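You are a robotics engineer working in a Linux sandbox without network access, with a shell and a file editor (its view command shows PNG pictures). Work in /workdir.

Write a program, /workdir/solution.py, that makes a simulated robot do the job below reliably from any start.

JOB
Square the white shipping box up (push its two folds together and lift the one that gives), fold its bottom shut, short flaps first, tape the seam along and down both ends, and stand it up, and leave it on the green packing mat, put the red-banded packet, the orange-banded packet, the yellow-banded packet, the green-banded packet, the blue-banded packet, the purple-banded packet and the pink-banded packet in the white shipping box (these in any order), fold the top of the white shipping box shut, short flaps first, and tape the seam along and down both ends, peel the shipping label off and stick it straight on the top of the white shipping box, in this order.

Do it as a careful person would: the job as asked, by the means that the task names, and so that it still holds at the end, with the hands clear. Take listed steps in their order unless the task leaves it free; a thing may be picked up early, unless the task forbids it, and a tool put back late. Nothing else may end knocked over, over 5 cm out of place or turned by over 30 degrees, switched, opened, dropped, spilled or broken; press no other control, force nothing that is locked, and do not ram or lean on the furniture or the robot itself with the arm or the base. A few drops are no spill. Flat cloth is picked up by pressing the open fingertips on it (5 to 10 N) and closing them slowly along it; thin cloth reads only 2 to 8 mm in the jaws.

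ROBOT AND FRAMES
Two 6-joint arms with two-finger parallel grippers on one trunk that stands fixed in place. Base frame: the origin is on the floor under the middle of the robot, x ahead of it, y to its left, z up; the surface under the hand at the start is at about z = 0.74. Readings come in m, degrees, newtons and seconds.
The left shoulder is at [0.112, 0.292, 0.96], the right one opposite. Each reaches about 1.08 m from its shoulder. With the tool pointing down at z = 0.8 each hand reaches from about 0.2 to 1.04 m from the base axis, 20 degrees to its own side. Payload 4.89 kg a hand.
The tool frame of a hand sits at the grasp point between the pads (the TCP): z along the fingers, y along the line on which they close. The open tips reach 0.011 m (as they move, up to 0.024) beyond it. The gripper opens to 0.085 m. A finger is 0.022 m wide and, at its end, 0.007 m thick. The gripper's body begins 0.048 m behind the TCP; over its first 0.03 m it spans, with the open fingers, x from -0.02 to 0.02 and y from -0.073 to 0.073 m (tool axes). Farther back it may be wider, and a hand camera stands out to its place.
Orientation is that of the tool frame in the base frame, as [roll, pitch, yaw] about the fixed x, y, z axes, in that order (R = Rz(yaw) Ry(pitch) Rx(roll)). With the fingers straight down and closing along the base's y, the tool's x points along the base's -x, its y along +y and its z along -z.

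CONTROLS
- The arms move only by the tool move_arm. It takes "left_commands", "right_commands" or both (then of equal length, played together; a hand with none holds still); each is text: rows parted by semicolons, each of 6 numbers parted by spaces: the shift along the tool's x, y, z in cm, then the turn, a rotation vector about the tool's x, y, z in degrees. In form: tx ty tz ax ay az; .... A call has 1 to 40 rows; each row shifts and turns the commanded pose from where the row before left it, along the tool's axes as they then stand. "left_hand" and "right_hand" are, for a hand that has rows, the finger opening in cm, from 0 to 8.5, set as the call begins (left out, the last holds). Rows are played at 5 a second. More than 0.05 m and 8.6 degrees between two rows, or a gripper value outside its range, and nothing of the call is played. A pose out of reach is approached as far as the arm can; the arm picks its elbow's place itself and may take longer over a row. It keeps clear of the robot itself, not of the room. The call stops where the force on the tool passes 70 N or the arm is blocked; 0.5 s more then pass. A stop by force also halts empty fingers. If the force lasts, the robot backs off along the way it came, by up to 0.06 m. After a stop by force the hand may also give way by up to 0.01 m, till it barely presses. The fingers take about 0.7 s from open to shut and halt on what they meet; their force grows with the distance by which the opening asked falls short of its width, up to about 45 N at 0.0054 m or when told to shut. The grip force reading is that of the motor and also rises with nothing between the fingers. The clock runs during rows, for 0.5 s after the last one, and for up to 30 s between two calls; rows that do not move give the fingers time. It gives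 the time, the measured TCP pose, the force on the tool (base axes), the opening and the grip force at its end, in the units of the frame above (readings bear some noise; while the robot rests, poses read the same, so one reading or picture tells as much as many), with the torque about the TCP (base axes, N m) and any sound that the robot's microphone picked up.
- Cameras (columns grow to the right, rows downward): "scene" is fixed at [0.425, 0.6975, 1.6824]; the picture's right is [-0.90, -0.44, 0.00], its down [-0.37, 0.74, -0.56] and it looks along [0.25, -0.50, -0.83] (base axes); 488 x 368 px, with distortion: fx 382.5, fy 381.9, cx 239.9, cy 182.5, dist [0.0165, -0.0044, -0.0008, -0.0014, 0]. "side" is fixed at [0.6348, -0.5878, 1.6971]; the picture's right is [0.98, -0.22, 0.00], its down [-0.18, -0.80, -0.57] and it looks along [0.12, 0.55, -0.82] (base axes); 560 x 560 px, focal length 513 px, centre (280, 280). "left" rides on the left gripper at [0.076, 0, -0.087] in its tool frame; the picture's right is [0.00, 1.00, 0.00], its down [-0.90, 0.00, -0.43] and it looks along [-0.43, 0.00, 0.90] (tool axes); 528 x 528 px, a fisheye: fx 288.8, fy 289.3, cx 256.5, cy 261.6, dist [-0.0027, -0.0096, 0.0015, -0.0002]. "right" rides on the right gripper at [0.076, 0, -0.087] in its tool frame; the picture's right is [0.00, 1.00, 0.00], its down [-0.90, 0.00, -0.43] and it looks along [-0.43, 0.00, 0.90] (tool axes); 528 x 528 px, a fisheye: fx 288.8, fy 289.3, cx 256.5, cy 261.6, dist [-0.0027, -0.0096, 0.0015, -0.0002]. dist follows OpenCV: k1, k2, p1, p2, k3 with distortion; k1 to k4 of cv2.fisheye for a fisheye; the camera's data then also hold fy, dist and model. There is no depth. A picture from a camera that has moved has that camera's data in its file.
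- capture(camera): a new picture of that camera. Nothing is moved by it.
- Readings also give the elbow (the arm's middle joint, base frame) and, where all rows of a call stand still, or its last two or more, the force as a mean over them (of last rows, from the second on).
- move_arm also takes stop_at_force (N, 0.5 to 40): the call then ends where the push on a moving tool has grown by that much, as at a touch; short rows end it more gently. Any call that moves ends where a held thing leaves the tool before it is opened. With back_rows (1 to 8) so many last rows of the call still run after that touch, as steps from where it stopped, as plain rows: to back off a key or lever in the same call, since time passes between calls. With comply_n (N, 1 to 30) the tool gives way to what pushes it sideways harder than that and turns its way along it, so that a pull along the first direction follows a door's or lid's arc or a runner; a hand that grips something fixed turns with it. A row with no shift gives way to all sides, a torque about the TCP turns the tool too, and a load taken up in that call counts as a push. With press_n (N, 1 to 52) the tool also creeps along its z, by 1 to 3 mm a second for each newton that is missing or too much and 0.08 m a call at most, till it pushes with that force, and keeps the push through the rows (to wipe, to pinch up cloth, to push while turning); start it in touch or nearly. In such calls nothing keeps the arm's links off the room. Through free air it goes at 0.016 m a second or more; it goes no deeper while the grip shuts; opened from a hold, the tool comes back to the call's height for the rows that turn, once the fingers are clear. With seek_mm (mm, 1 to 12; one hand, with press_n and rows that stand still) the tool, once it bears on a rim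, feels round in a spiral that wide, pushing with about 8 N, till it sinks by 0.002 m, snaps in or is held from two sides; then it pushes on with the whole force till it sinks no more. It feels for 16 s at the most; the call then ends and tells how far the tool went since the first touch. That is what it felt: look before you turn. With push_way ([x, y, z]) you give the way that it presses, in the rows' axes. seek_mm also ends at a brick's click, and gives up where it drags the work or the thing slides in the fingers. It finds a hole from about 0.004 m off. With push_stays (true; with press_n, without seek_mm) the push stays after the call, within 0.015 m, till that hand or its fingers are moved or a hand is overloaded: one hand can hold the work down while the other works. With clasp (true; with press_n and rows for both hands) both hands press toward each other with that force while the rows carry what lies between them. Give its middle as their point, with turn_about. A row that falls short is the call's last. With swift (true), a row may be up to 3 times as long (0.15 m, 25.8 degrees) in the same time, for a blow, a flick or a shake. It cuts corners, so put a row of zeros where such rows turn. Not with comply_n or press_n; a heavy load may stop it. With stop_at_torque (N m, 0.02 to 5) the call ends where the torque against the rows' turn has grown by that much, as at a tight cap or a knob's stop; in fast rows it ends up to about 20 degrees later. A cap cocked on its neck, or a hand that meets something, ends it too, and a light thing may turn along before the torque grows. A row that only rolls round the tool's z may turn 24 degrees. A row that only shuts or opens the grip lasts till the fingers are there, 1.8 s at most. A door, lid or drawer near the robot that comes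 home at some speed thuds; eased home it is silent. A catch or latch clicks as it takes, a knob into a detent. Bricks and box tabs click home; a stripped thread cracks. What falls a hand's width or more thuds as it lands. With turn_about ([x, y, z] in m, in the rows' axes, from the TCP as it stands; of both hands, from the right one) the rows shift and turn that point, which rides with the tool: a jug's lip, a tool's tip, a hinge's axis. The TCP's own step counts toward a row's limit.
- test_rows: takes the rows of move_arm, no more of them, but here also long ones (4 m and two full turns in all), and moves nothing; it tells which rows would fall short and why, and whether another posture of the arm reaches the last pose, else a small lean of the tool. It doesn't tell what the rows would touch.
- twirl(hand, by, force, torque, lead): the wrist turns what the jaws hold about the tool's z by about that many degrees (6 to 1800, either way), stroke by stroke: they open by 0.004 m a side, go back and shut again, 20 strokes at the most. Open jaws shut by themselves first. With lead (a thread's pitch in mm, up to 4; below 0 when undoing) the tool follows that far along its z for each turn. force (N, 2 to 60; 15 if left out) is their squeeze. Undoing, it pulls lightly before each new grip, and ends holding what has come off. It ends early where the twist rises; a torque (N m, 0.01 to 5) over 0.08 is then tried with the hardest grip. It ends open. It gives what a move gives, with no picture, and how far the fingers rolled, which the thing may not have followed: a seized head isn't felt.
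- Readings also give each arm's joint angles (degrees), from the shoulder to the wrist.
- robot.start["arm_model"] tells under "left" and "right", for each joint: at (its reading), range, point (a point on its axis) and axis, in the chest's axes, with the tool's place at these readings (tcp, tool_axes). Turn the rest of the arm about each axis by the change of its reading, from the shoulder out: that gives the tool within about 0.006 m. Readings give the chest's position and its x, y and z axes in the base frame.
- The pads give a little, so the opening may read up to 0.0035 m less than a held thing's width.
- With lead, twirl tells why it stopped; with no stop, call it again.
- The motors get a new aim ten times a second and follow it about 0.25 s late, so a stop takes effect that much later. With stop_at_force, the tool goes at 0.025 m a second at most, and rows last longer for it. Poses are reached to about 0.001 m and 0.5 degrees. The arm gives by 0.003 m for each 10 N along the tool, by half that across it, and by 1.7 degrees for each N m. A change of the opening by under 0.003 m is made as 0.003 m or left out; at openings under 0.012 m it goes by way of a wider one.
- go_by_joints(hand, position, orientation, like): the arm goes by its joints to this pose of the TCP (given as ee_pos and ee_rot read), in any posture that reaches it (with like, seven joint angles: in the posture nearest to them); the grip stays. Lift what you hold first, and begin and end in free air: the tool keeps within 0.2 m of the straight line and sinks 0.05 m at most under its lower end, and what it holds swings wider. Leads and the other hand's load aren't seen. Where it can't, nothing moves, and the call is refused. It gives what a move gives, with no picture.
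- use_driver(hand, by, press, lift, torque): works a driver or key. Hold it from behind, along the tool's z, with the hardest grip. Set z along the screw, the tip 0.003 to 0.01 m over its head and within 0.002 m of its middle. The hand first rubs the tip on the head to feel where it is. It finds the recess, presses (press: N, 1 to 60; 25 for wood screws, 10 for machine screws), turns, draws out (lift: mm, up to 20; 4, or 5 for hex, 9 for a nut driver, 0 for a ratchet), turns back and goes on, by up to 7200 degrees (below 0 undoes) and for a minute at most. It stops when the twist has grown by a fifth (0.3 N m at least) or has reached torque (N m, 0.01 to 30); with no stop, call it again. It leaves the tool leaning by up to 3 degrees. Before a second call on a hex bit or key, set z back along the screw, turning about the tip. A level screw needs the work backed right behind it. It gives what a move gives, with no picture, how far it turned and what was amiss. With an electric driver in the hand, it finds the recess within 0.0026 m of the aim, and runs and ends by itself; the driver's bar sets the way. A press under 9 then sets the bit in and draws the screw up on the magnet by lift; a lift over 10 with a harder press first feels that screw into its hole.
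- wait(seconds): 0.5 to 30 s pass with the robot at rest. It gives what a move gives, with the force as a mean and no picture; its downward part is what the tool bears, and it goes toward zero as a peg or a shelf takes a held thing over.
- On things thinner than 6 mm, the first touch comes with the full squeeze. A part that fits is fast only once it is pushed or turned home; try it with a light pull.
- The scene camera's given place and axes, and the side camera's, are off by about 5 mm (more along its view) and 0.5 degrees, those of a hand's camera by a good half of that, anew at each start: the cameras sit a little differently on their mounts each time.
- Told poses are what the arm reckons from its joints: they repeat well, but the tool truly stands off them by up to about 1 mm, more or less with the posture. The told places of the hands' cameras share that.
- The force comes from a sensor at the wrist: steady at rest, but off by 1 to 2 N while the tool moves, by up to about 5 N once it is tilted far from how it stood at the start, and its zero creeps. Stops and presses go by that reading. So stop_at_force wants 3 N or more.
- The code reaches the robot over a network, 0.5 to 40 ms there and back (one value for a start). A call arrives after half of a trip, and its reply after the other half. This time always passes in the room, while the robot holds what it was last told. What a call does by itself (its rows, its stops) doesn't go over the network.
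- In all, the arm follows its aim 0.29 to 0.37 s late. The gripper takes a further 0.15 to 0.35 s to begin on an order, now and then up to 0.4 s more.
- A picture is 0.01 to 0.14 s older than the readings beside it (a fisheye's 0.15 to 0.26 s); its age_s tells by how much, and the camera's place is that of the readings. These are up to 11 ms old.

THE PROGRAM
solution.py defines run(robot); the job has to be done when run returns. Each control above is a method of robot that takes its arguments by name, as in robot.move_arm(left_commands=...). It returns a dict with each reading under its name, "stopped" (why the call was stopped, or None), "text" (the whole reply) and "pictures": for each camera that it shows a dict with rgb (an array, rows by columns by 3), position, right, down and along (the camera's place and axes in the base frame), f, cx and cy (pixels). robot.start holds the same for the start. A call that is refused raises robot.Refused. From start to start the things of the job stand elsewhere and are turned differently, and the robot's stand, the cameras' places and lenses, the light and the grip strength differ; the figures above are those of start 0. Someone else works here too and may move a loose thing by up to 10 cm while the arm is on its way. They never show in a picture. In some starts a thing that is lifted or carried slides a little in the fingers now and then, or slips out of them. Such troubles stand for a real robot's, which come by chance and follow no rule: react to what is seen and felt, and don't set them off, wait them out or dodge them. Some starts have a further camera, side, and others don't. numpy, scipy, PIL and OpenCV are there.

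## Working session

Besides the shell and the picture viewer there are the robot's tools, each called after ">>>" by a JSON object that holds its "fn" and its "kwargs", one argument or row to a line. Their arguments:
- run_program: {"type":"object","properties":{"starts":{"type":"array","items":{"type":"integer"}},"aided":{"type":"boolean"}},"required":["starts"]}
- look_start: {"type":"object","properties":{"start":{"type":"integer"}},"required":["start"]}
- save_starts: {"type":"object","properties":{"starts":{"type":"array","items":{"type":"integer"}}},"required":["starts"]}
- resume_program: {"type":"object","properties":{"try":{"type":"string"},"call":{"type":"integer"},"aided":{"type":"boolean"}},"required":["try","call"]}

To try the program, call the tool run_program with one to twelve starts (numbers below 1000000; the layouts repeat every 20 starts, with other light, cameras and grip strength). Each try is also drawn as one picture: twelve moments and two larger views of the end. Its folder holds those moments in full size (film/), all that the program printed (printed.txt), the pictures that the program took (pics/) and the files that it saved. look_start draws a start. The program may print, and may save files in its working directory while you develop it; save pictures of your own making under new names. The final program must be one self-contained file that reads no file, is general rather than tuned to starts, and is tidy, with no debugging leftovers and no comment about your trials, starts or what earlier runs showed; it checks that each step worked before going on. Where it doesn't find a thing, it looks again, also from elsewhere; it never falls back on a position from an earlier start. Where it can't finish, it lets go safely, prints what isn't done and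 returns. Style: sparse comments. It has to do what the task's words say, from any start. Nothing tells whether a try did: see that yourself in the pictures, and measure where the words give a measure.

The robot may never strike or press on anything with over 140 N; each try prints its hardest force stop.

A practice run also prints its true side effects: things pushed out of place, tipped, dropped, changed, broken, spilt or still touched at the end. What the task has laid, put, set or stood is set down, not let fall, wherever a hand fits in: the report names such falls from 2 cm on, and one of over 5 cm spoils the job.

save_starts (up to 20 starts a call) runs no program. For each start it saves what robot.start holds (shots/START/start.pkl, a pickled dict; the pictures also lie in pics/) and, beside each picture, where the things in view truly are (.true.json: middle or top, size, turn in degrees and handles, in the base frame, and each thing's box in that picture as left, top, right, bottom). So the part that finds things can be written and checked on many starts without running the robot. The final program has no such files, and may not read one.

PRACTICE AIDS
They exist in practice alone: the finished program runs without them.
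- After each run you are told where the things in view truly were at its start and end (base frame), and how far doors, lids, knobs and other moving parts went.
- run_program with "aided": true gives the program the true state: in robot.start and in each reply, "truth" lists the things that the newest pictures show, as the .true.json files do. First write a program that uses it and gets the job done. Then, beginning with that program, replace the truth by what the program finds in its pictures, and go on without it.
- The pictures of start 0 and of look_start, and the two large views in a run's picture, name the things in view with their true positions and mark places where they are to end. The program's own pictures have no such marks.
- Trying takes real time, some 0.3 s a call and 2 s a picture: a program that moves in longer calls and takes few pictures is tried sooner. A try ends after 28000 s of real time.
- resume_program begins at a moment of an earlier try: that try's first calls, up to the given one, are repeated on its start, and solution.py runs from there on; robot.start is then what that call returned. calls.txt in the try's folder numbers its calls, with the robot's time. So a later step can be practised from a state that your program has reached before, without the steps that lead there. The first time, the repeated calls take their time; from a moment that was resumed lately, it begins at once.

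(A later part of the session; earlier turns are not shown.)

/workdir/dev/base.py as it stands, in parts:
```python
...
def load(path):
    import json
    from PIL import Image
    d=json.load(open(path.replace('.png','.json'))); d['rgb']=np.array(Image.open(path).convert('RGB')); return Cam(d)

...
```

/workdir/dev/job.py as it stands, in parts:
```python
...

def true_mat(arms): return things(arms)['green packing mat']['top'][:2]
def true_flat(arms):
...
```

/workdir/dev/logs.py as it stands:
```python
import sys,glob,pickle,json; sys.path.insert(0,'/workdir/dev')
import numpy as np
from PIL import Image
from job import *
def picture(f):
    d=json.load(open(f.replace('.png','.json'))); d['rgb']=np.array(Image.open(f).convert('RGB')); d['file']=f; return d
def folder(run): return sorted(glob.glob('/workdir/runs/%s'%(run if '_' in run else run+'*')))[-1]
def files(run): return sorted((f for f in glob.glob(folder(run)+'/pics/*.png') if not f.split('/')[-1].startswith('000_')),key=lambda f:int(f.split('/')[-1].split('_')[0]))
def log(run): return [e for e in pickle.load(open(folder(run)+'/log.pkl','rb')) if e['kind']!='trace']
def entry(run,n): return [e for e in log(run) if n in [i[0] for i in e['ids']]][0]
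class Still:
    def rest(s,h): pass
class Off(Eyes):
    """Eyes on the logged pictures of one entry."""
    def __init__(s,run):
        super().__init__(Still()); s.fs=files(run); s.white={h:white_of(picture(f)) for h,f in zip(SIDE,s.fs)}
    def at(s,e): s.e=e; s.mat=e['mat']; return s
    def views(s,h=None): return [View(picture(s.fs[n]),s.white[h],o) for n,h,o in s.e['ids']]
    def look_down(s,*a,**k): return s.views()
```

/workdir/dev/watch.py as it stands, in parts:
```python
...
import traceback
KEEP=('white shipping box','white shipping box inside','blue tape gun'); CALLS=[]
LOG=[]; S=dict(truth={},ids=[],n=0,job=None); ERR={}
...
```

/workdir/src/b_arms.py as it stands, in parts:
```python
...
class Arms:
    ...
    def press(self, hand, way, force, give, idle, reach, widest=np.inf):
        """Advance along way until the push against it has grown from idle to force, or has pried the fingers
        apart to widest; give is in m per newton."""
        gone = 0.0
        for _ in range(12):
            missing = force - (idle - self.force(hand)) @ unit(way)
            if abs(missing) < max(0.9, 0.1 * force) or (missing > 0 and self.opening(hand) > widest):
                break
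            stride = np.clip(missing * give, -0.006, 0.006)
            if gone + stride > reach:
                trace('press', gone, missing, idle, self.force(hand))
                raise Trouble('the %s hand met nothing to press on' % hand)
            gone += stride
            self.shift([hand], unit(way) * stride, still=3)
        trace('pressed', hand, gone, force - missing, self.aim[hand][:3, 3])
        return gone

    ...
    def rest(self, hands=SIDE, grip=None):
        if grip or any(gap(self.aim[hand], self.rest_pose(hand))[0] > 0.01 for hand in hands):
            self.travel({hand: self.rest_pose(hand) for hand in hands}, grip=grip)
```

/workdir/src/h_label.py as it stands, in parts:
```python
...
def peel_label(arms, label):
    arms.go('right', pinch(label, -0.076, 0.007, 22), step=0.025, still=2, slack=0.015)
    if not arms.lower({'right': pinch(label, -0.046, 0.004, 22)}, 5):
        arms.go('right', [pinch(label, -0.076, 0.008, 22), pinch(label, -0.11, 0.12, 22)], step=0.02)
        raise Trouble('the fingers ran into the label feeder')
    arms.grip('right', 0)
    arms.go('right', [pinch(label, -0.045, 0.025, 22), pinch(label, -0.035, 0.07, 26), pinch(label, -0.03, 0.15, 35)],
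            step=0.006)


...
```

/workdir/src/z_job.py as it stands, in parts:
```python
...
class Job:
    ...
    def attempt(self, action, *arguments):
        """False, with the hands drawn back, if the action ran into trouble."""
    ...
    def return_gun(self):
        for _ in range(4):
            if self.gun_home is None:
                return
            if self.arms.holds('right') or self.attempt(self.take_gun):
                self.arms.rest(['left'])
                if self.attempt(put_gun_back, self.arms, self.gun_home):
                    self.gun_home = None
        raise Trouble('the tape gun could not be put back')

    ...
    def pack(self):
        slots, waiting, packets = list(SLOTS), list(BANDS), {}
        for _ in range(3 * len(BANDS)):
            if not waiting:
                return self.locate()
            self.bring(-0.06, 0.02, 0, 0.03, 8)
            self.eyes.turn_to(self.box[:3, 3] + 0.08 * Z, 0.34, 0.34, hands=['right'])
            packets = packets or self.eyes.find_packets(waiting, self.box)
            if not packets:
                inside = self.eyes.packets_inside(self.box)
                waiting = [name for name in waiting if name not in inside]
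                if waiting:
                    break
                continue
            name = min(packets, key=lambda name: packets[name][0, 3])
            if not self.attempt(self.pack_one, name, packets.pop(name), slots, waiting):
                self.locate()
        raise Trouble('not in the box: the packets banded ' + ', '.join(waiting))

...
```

```bash
cd /workdir && python3 - <<'E'
p='src/b_arms.py'; s=open(p).read()
s=s.replace("""        gone = 0.0
        for _ in range(12):""","""        gone = stride = 0.0
        for _ in range(12):""")
s=s.replace("""            stride = np.clip(missing * give, -0.006, 0.006)
""","""            if missing * stride < 0:
                give /= 2
            stride = np.clip(missing * give, -0.006, 0.006)
""")
open(p,'w').write(s)
p='src/z_job.py'; s=open(p).read()
s=s.replace("""                self.arms.rest(['left'])
                if self.attempt(put_gun_back""","""                self.attempt(self.arms.rest, ['left'])
                if self.attempt(put_gun_back""")
open(p,'w').write(s)
E
python3 - <<'E'
import pickle,numpy as np,glob,sys,json
sys.path.insert(0,'/workdir/dev')
from logs import *
for f in sorted(glob.glob('/workdir/runs/05[2-9]_*/log.pkl')+glob.glob('/workdir/runs/06[17]_*/log.pkl')):
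    L=[e for e in pickle.load(open(f,'rb')) if e['kind']!='trace']
    n=int(f.split('/')[-2].split('start')[1])%20
    last={}
    for g in glob.glob('/workdir/shots/%d/pics/*.true.json'%n):
        for t in json.load(open(g)): last[t['name'].replace('white shipping ','')]=np.array(t.get('centre',t.get('top')))
    out=[]; seen=set()
    for e in L:
        for k,t in e['truth'].items():
            if k in last and ('packet' in k or k in('blue tape gun','label feeder','green packing mat') or (k=='box' and k not in seen)):
                c=np.array(t.get('centre',t.get('top'))); seen.add(k)
                d=c-last[k]
                if np.linalg.norm(d[:2])>0.025 and abs(d[2])<0.002 and (c[2]<0.753 or 'packet' not in k and c[2]<0.78) and not(e['kind']=='find_packets' and d[0]<-0.09):
                    out.append('%s %s@%s'%(k.split('-')[0],(d[:2]*1000).round().astype(int),e['kind']))
                last[k]=c
    if out: print(f.split('/')[-2],out)
E
```

```text
Traceback (most recent call last):
  File "<stdin>", line 9, in <module>
AttributeError: 'str' object has no attribute 'get'
```

```bash
cd /workdir && python3 dev/build.py && wc -l final.py && cat dev/build.py
```

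```text
1346 lines; longest 130
1351 final.py
import glob,re,ast
HEAD='''"""Squares a flat shipping box, folds and tapes its bottom, packs it, folds and tapes its top, and labels it.

Things are found with the hand cameras, and every step is checked before the next begins.
Lengths are in metres and angles in degrees; poses are 4 x 4 matrices in the base frame.
"""
'''
text=''.join(open(f).read() for f in sorted(glob.glob('/workdir/src/*.py')))
text=''.join(l for l in text.splitlines(True) if not l.lstrip().startswith('trace('))
assert 'trace' not in text
ast.parse(text)
open('/workdir/final.py','w').write(HEAD+text)
print(len(text.splitlines()),'lines; longest',max(map(len,text.splitlines())))
```

```bash
cd /workdir && sed -n 1,450p final.py
```

```text
"""Squares a flat shipping box, folds and tapes its bottom, packs it, folds and tapes its top, and labels it.

Things are found with the hand cameras, and every step is checked before the next begins.
Lengths are in metres and angles in degrees; poses are 4 x 4 matrices in the base frame.
"""
import re
from itertools import product

import cv2
import numpy as np
from scipy.optimize import least_squares
from scipy.spatial.transform import Rotation

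X, Y, Z = np.eye(3)
SIDE = {'left': 1, 'right': -1}
TABLE = 0.74
CLEAR = TABLE + 0.27

# The box, from the middle of its walls: half length, half width, half height, height of the shut face.
HALF_L, HALF_W, HALF_H, LID = 0.1335, 0.0885, 0.0505, 0.0525
FLAP = 0.086
OPEN_END = HALF_H + FLAP
FLAT_HALF = 0.217

# The tape gun as it lies: origin in its handle, x toward its head, z up.
ROLLER, ROLLER_RADIUS = np.array([0.2325, -0.0355, 0]), 0.012
ROLL, ROLL_RADIUS = np.array([0.125, 0.026, 0.024]), 0.055
GUN_HEIGHT = 0.029


class Trouble(Exception):
    """A step has failed."""


# ---------------------------------------------------------------- geometry

def sin(deg):
    return np.sin(np.radians(deg))


def cos(deg):
    return np.cos(np.radians(deg))


def wrap(deg, period=360):
    return (deg + period / 2) % period - period / 2


def unit(v):
    v = np.asarray(v, float)
    return v / np.linalg.norm(v, axis=-1, keepdims=True)


def rot(axis, deg):
    return cv2.Rodrigues(unit(axis) * np.radians(deg))[0]


def frame(p=(0, 0, 0), R=np.eye(3)):
    M = np.eye(4)
    M[:3, :3], M[:3, 3] = R, p
    return M


def planar(x, y, z, yaw):
    return frame([x, y, z], rot(Z, yaw))


def yaw_of(M):
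    return np.degrees(np.arctan2(M[1, 0], M[0, 0]))


def inv(M):
    return frame(-M[:3, :3].T @ M[:3, 3], M[:3, :3].T)


def apply(M, points):
    return np.asarray(points, float) @ M[:3, :3].T + M[:3, 3]


def shifted(M, by):
    return frame(by) @ M


def turn_between(A, B):
    return Rotation.from_matrix(A[:3, :3].T @ B[:3, :3]).as_rotvec(degrees=True)


def gap(A, B):
    return np.linalg.norm(A[:3, 3] - B[:3, 3]), np.linalg.norm(turn_between(A, B))


def tool(p, z, x):
    z = unit(z)
    y = unit(np.cross(z, x))
    return frame(p, np.c_[np.cross(y, z), y, z])


def fingertips(p, z, x, opening=0.0):
    """Tool pose that puts the middle of the fingertips at p."""
    return tool(np.asarray(p, float) - (0.024 - 0.013 * (opening / 0.085) ** 2.2) * unit(z), z, x)


def touching(p, normal, z, x, out=0.0):
    """Tool pose whose shut fingertips touch a surface at p with their leading edge."""
    R = tool(p, z, x)[:3, :3]
    return fingertips(p + normal * (out + np.abs(normal @ R) @ [0.011, 0.007, 0]), z, x)


def wrist(hand, p, z):
    """The arm's stretch (1 when straight) and its wrist's axes for a tool at p along z."""
    c = p - 0.242 * z - [0.06, 0.42 * SIDE[hand], 0.96]
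    heading = np.arctan2(c[1], c[0]) + SIDE[hand] * np.arcsin(min(1, 0.126 / np.hypot(c[0], c[1])))
    across = np.array([-np.sin(heading), np.cos(heading), 0])
    bend = unit(np.cross(z, across))
    joint = c - 0.1 * bend + 0.126 * SIDE[hand] * across
    return np.linalg.norm(joint) / 0.817, bend, across


def roll_of(hand, P):
    """The last joint's angle at tool pose P."""
    z, x = P[:3, 2], P[:3, 0]
    zero = -wrist(hand, P[:3, 3], z)[1]
    return np.degrees(np.arctan2(np.cross(zero, x) @ z, zero @ x))


def in_reach(hand, P):
    stretch, _, across = wrist(hand, P[:3, 3], P[:3, 2])
    return 0.25 < stretch < 0.985 and abs(roll_of(hand, P)) < 173 and abs(across @ P[:3, 2]) < 0.95


def within_reach(hand, P):
    """P, drawn toward the shoulder as far as the arm's length requires."""
    inward = unit([0.06 - P[0, 3], 0.42 * SIDE[hand] - P[1, 3], 0])
    while wrist(hand, P[:3, 3], P[:3, 2])[0] > 0.975:
        P = shifted(P, 0.005 * inward)
    return P


def raised(hand, P, height):
    return within_reach(hand, shifted(P, (height - P[2, 3]) * Z)) if P[2, 3] < height else P


def blend(hand, A, B, s):
    """A pose between A and B; wide turns go the way that the last joint can."""
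    p = A[:3, 3] + s * (B[:3, 3] - A[:3, 3])
    turn = turn_between(A, B)
    if np.linalg.norm(turn) < 30:
        return frame(p, A[:3, :3] @ cv2.Rodrigues(np.radians(turn) * s)[0])
    z = unit(A[:3, 2] + s * (B[:3, 2] - A[:3, 2]))
    roll = roll_of(hand, A) + s * (roll_of(hand, B) - roll_of(hand, A))
    return tool(p, z, rot(z, roll) @ -wrist(hand, p, z)[1])


# ---------------------------------------------------------------- arms

class Arms:
    def __init__(self, robot):
        self.robot = robot
        self.reply = robot.start
        self.aim = {hand: self.pose(hand) for hand in SIDE}

    def pose(self, hand):
        R = Rotation.from_euler('xyz', self.reply[hand + '_ee_rot'], degrees=True).as_matrix()
        return frame(self.reply[hand + '_ee_pos'], R)

    def force(self, hand):
        return np.array(self.reply[hand + '_wrist_force'])

    def opening(self, hand):
        return self.reply[hand + '_gripper_width']

    def holds(self, hand):
        return self.reply[hand + '_grip_force'] > 8 and self.opening(hand) > 0.012

    def wait(self, seconds):
        self.reply = self.robot.wait(seconds=seconds)

    def rows(self, ways, step, turn):
        last = {hand: self.aim[hand] for hand in ways}
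        rows = []
        for i in range(max(map(len, ways.values()))):
            goal = {hand: way[min(i, len(way) - 1)] for hand, way in ways.items()}
            if rows and all(np.allclose(last[hand], goal[hand]) for hand in ways):
                continue
            count = 1
            while True:
                part = [{hand: blend(hand, last[hand], goal[hand], k / count) for hand in ways}
                        for k in range(count + 1)]
                excess = max(np.max(np.divide(gap(a[hand], b[hand]), (step, turn)))
                             for a, b in zip(part, part[1:]) for hand in ways)
                if excess <= 1.001:
                    break
                count = max(count + 1, int(np.ceil(count * excess - 0.001)))
            rows += part[1:]
            last = goal
        return rows

    def text(self, hand, rows):
        poses = [self.aim[hand]] + [row[hand] for row in rows]
        return ';'.join(' '.join('%.4f' % v for v in (*(inv(a) @ b)[:3, 3] * 100, *turn_between(a, b)))
                        for a, b in zip(poses, poses[1:]))

    def can_reach(self, hand, way):
        rows = self.rows({hand: way}, 0.05, 8.5)
        return 'short' not in self.robot.test_rows(**{hand + '_commands': self.text(hand, rows)})['text']

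    def move(self, ways, step=0.04, turn=7.5, grip=None, still=0, touch=None, carrying=False, slack=0.004):
        """Play the hands together through their waypoints. True if a touch of that many newtons ended it."""
        ways = {hand: [way] if isinstance(way, np.ndarray) else list(way) for hand, way in ways.items()}
        rows = self.rows(ways, step, turn)
        rows += rows[-1:] * still
        while rows:
            part = rows[:40]
            call = {hand + '_commands': self.text(hand, part) for hand in ways}
            call.update({hand + '_hand': 100 * grip for hand in ways if grip is not None})
            if touch:
                call['stop_at_force'] = touch
            try:
                self.reply = self.robot.move_arm(**call)
            except self.robot.Refused as refusal:
                raise Trouble(str(refusal)) from refusal
            stopped = self.reply['stopped']
            short = 'out of reach' in self.reply['text']
            for hand in ways:
                self.aim[hand] = self.pose(hand) if stopped or short else part[-1][hand]
            if stopped and 'held thing' in stopped:
                if carrying:
                    raise Trouble('the load slipped out of the fingers')
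                row = int(re.search(r'row (\d+)', stopped).group(1))
                rows = self.rows({hand: [r[hand] for r in rows[row - 1:]] for hand in ways}, step, turn)
            elif stopped and touch and 'blocked' not in stopped:
                return True
            elif stopped:
                raise Trouble(stopped)
            elif short and any(gap(self.aim[hand], part[-1][hand])[0] > slack for hand in ways):
                raise Trouble('a pose is out of reach')
            else:
                rows = rows[40:]
        return False

    def go(self, hand, way, **options):
        return self.move({hand: way}, **options)

    def shift(self, hands, by, **options):
        return self.move({hand: shifted(self.aim[hand], by) for hand in hands}, **options)

    def grip(self, hand, opening):
        self.go(hand, self.aim[hand], grip=opening, still=5)

    def press(self, hand, way, force, give, idle, reach, widest=np.inf):
        """Advance along way until the push against it has grown from idle to force, or has pried the fingers
        apart to widest; give is in m per newton."""
        gone = stride = 0.0
        for _ in range(12):
            missing = force - (idle - self.force(hand)) @ unit(way)
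            if abs(missing) < max(0.9, 0.1 * force) or (missing > 0 and self.opening(hand) > widest):
                break
            if missing * stride < 0:
                give /= 2
            stride = np.clip(missing * give, -0.006, 0.006)
            if gone + stride > reach:
                raise Trouble('the %s hand met nothing to press on' % hand)
            gone += stride
            self.shift([hand], unit(way) * stride, still=3)
        return gone

    def fly(self, ways, **options):
        """A move that ends at rest in free air, where the readings put right what adding up rows gets wrong."""
        self.move(ways, still=3, **options)
        self.aim.update({hand: self.pose(hand) for hand in ways})

    def travel(self, goals, **options):
        """Hands that are low rise first, and come down last."""
        self.fly({hand: [raised(hand, self.aim[hand], CLEAR), raised(hand, goal, CLEAR), goal]
                  for hand, goal in goals.items()}, **options)

    def lower(self, goals, touch, step=0.005, **options):
        """A guarded move. True if it got there; a touch counts only when it comes again at the same place."""
        def left():
            return max(gap(self.aim[hand], goal)[0] for hand, goal in goals.items())

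        best = np.inf
        while self.move(goals, step=step, touch=touch, **options):
            if left() > best - 0.003:
                return False
            best = left()
        return True

    def descend(self, goals, touch=10):
        if not self.lower(goals, touch, still=2):
            raise Trouble('a hand met something on its way down')

    def back_off(self):
        """Low hands draw back and rise together."""
        ways = {hand: [P @ frame(-0.015 * Z), within_reach(hand, shifted(P @ frame(-0.015 * Z), 0.13 * Z))]
                for hand, P in self.aim.items() if P[2, 3] < TABLE + 0.32}
        if ways:
            self.move(ways, step=0.015, slack=np.inf)

    @staticmethod
    def rest_pose(hand):
        return tool([0.48, 0.42 * SIDE[hand], 1.1], -Z, -X)

    def rest(self, hands=SIDE, grip=None):
        if grip or any(gap(self.aim[hand], self.rest_pose(hand))[0] > 0.01 for hand in hands):
            self.travel({hand: self.rest_pose(hand) for hand in hands}, grip=grip)


# ---------------------------------------------------------------- pictures

CAMERA = frame([0.076, 0, -0.087], rot(Y, -25.5) @ rot(Z, 90))


def looking(hand, eye, target, up):
    """Tool pose whose camera looks from eye at target, or from as near to eye as the arm reaches."""
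    eye = np.array(eye, float)
    for _ in range(4):
        z = unit(target - eye)
        x = unit(np.cross(z, up))
        pose = frame(eye, np.c_[x, np.cross(z, x), z]) @ inv(CAMERA)
        eye += (within_reach(hand, pose) - pose)[:3, 3]
    return within_reach(hand, pose)


def above(value, limit, width):
    """A soft test, from -1 to 1."""
    return np.clip((value - limit) / width, -1, 1)


class View:
    """A picture of a hand's fisheye camera, straightened, with the box's white as (1, 1, 1)."""
    FOCAL, HALF = 260, 350

    def __init__(self, picture, white, opening):
        self.eye = np.array(picture['position'])
        self.axes = Rotation.from_matrix(np.c_[picture['right'], picture['down'], picture['along']]).as_matrix()
        v, u = np.mgrid[-self.HALF:self.HALF, -self.HALF:self.HALF] / self.FOCAL
        self.rays = np.dstack([u, v, np.ones_like(u)]) @ self.axes.T
        off = np.hypot(u, v) + 1e-9
        angle = np.arctan(off)
        bend = angle * np.polyval([*picture['dist'][::-1], 1], angle ** 2) / off
        u, v = u * bend, v * bend
        column, row = np.float32([u * picture['f'] + picture['cx'], v * picture['fy'] + picture['cy']])
        beside_tips = abs(u) - 4.2 * opening
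        fingers = v > np.interp(beside_tips, [-0.17, -0.12, 0.13, 0.22], [0.55, 0.09, 0.09, 0.27])
        edge = len(picture['rgb']) - 2
        self.seen = ~fingers & (angle < 0.93) & (np.minimum(column, row) > 1) & (np.maximum(column, row) < edge)
        rgb = cv2.GaussianBlur(np.float32(picture['rgb'] / white), (0, 0), 0.7)
        self.rgb = cv2.remap(rgb, column, row, cv2.INTER_LINEAR)
        self.hue, self.saturation, self.value = cv2.split(cv2.cvtColor(self.rgb, cv2.COLOR_RGB2HSV))

    def pixels(self, points):
        q = (points - self.eye) @ self.axes
        return q[..., :2] / np.maximum(q[..., 2:], 0.01) * self.FOCAL + self.HALF

    def on(self, plane, where=slice(None)):
        """Where the pixels' rays meet a plane, in its own x and y."""
        eye, rays = apply(inv(plane), self.eye), self.rays[where] @ plane[:3, :3]
        return eye[:2] + rays[..., :2] * eye[2] / np.maximum(-rays[..., 2:], 1e-3)

    def tint(self, hue, spread, saturation):
        """Above zero where the picture has that colour."""
        near = above(spread, abs(wrap(self.hue - hue)), 4)
        return np.minimum.reduce([near, above(self.saturation, saturation, 0.07), above(self.value, 0.1, 0.03)])

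    def cover(self, shape, pose):
        mask = np.zeros(self.seen.shape, np.uint8)
        for part in shape:
            hull = cv2.convexHull(np.int32(self.pixels(apply(pose, part)) * 16))
            cv2.fillConvexPoly(mask, hull, 1, cv2.LINE_8, 4)
        return mask

    def rim(self, mask):
        """The rows and columns of the outline of a mask's largest patch, as far as it is in sight."""
        contours = cv2.findContours(np.uint8(mask & self.seen), cv2.RETR_EXTERNAL, cv2.CHAIN_APPROX_NONE)[0]
        if not contours:
            return None
        column, row = cv2.convexHull(max(contours, key=cv2.contourArea))[:, 0].T
        free = cv2.erode(np.uint8(self.seen), np.ones((5, 5)), borderValue=0)[row, column] > 0
        return (row[free], column[free]) if free.sum() > 20 else None

    def blobs(self, mask, plane):
        """The outlines of a mask's patches on a plane, the largest first."""
        contours = cv2.findContours(np.uint8(mask & self.seen), cv2.RETR_EXTERNAL, cv2.CHAIN_APPROX_NONE)[0]
        outlines = [np.float32(self.on(plane, (c[:, 0, 1], c[:, 0, 0]))) for c in contours if len(c) > 12]
        return sorted(outlines, key=cv2.contourArea, reverse=True)


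class Evidence:
    """Views with a map each: 1 where the thing shows, -1 where something else does, 0 where one can't tell."""

    def __init__(self, views, judge):
        self.maps = [(view, np.float32(judge(view) * view.seen)) for view in views]

    def score(self, shape, pose):
        return sum(cv2.sumElems(cv2.copyTo(votes, view.cover(shape, pose)))[0] for view, votes in self.maps)

    def contrast(self, shape, pose):
        """From -1 to 1: how well the outline of the shape follows that of the thing."""
        agreeing = voting = 0
        for view, votes in self.maps:
            mask, brush = view.cover(shape, pose), np.ones((13, 13), np.uint8)
            band = (cv2.dilate(mask, brush) - cv2.erode(mask, brush)) * (2.0 * mask - 1)
            agreeing += np.sum(band * votes)
            voting += np.sum(abs(band * votes))
        return agreeing / (voting + 50)

    def fit(self, shape, guess, span=0.0, turns=(0,), axis=Z):
        """The best pose, sliding across the guess's axis and turning about it: over a grid, then in ever finer steps."""
        def pose(p):
            return guess @ frame(p[0] * X + p[1] * np.cross(axis, X), rot(axis, p[2]))

        def merit(p):
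            return self.score(shape, pose(p)) - 8000 * np.hypot(p[0], p[1])

        offsets = np.linspace(-span, span, 2 * int(span / 0.03) + 1)
        best = max((np.array([x, y, turn]) for x in offsets for y in offsets for turn in turns), key=merit)
        top = merit(best)
        steps = (np.array([step for step in np.ndindex(3, 3, 3) if step != (1, 1, 1)]) - 1) * [0.008, 0.008, 4]
        while steps[:, 0].max() > 0.0004:
            before = top
            for step in steps:
                while (tried := merit(best + step)) > top:
                    best, top = best + step, tried
            if top == before:
                steps /= 2
        return pose(best)


def white_of(picture):
    """The colour of the flat box in the middle of a picture; the table's wood stands in for overexposed channels."""
    middle = picture['rgb'][194:334, 194:334].reshape(-1, 3)
    white = np.median(middle[middle.sum(1) >= np.percentile(middle.sum(1), 70)], axis=0)
    colours = np.float32(picture['rgb']).reshape(-1, 3)
    wood = colours[colours[:, 0] > 1.5 * colours[:, 2] + 10]
    if white.max() > 248 and len(wood):
        by_wood = np.median(wood, axis=0) / [0.66, 0.519, 0.375]
        white = np.where(white > 248, np.maximum(white, by_wood * white[2] / by_wood[2]), white)
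    return white


# ---------------------------------------------------------------- shapes, as lists of convex parts

def block(xs, ys, zs):
    return np.array([[x, y, z] for x in xs for y in ys for z in zs])


def standing(depth, short, long):
    """The box with its upper flaps at these angles; depth is from the middle of its walls to the table."""
    parts = [block((-HALF_W, HALF_W), (-HALF_L, HALF_L), (-depth, HALF_H))]
```

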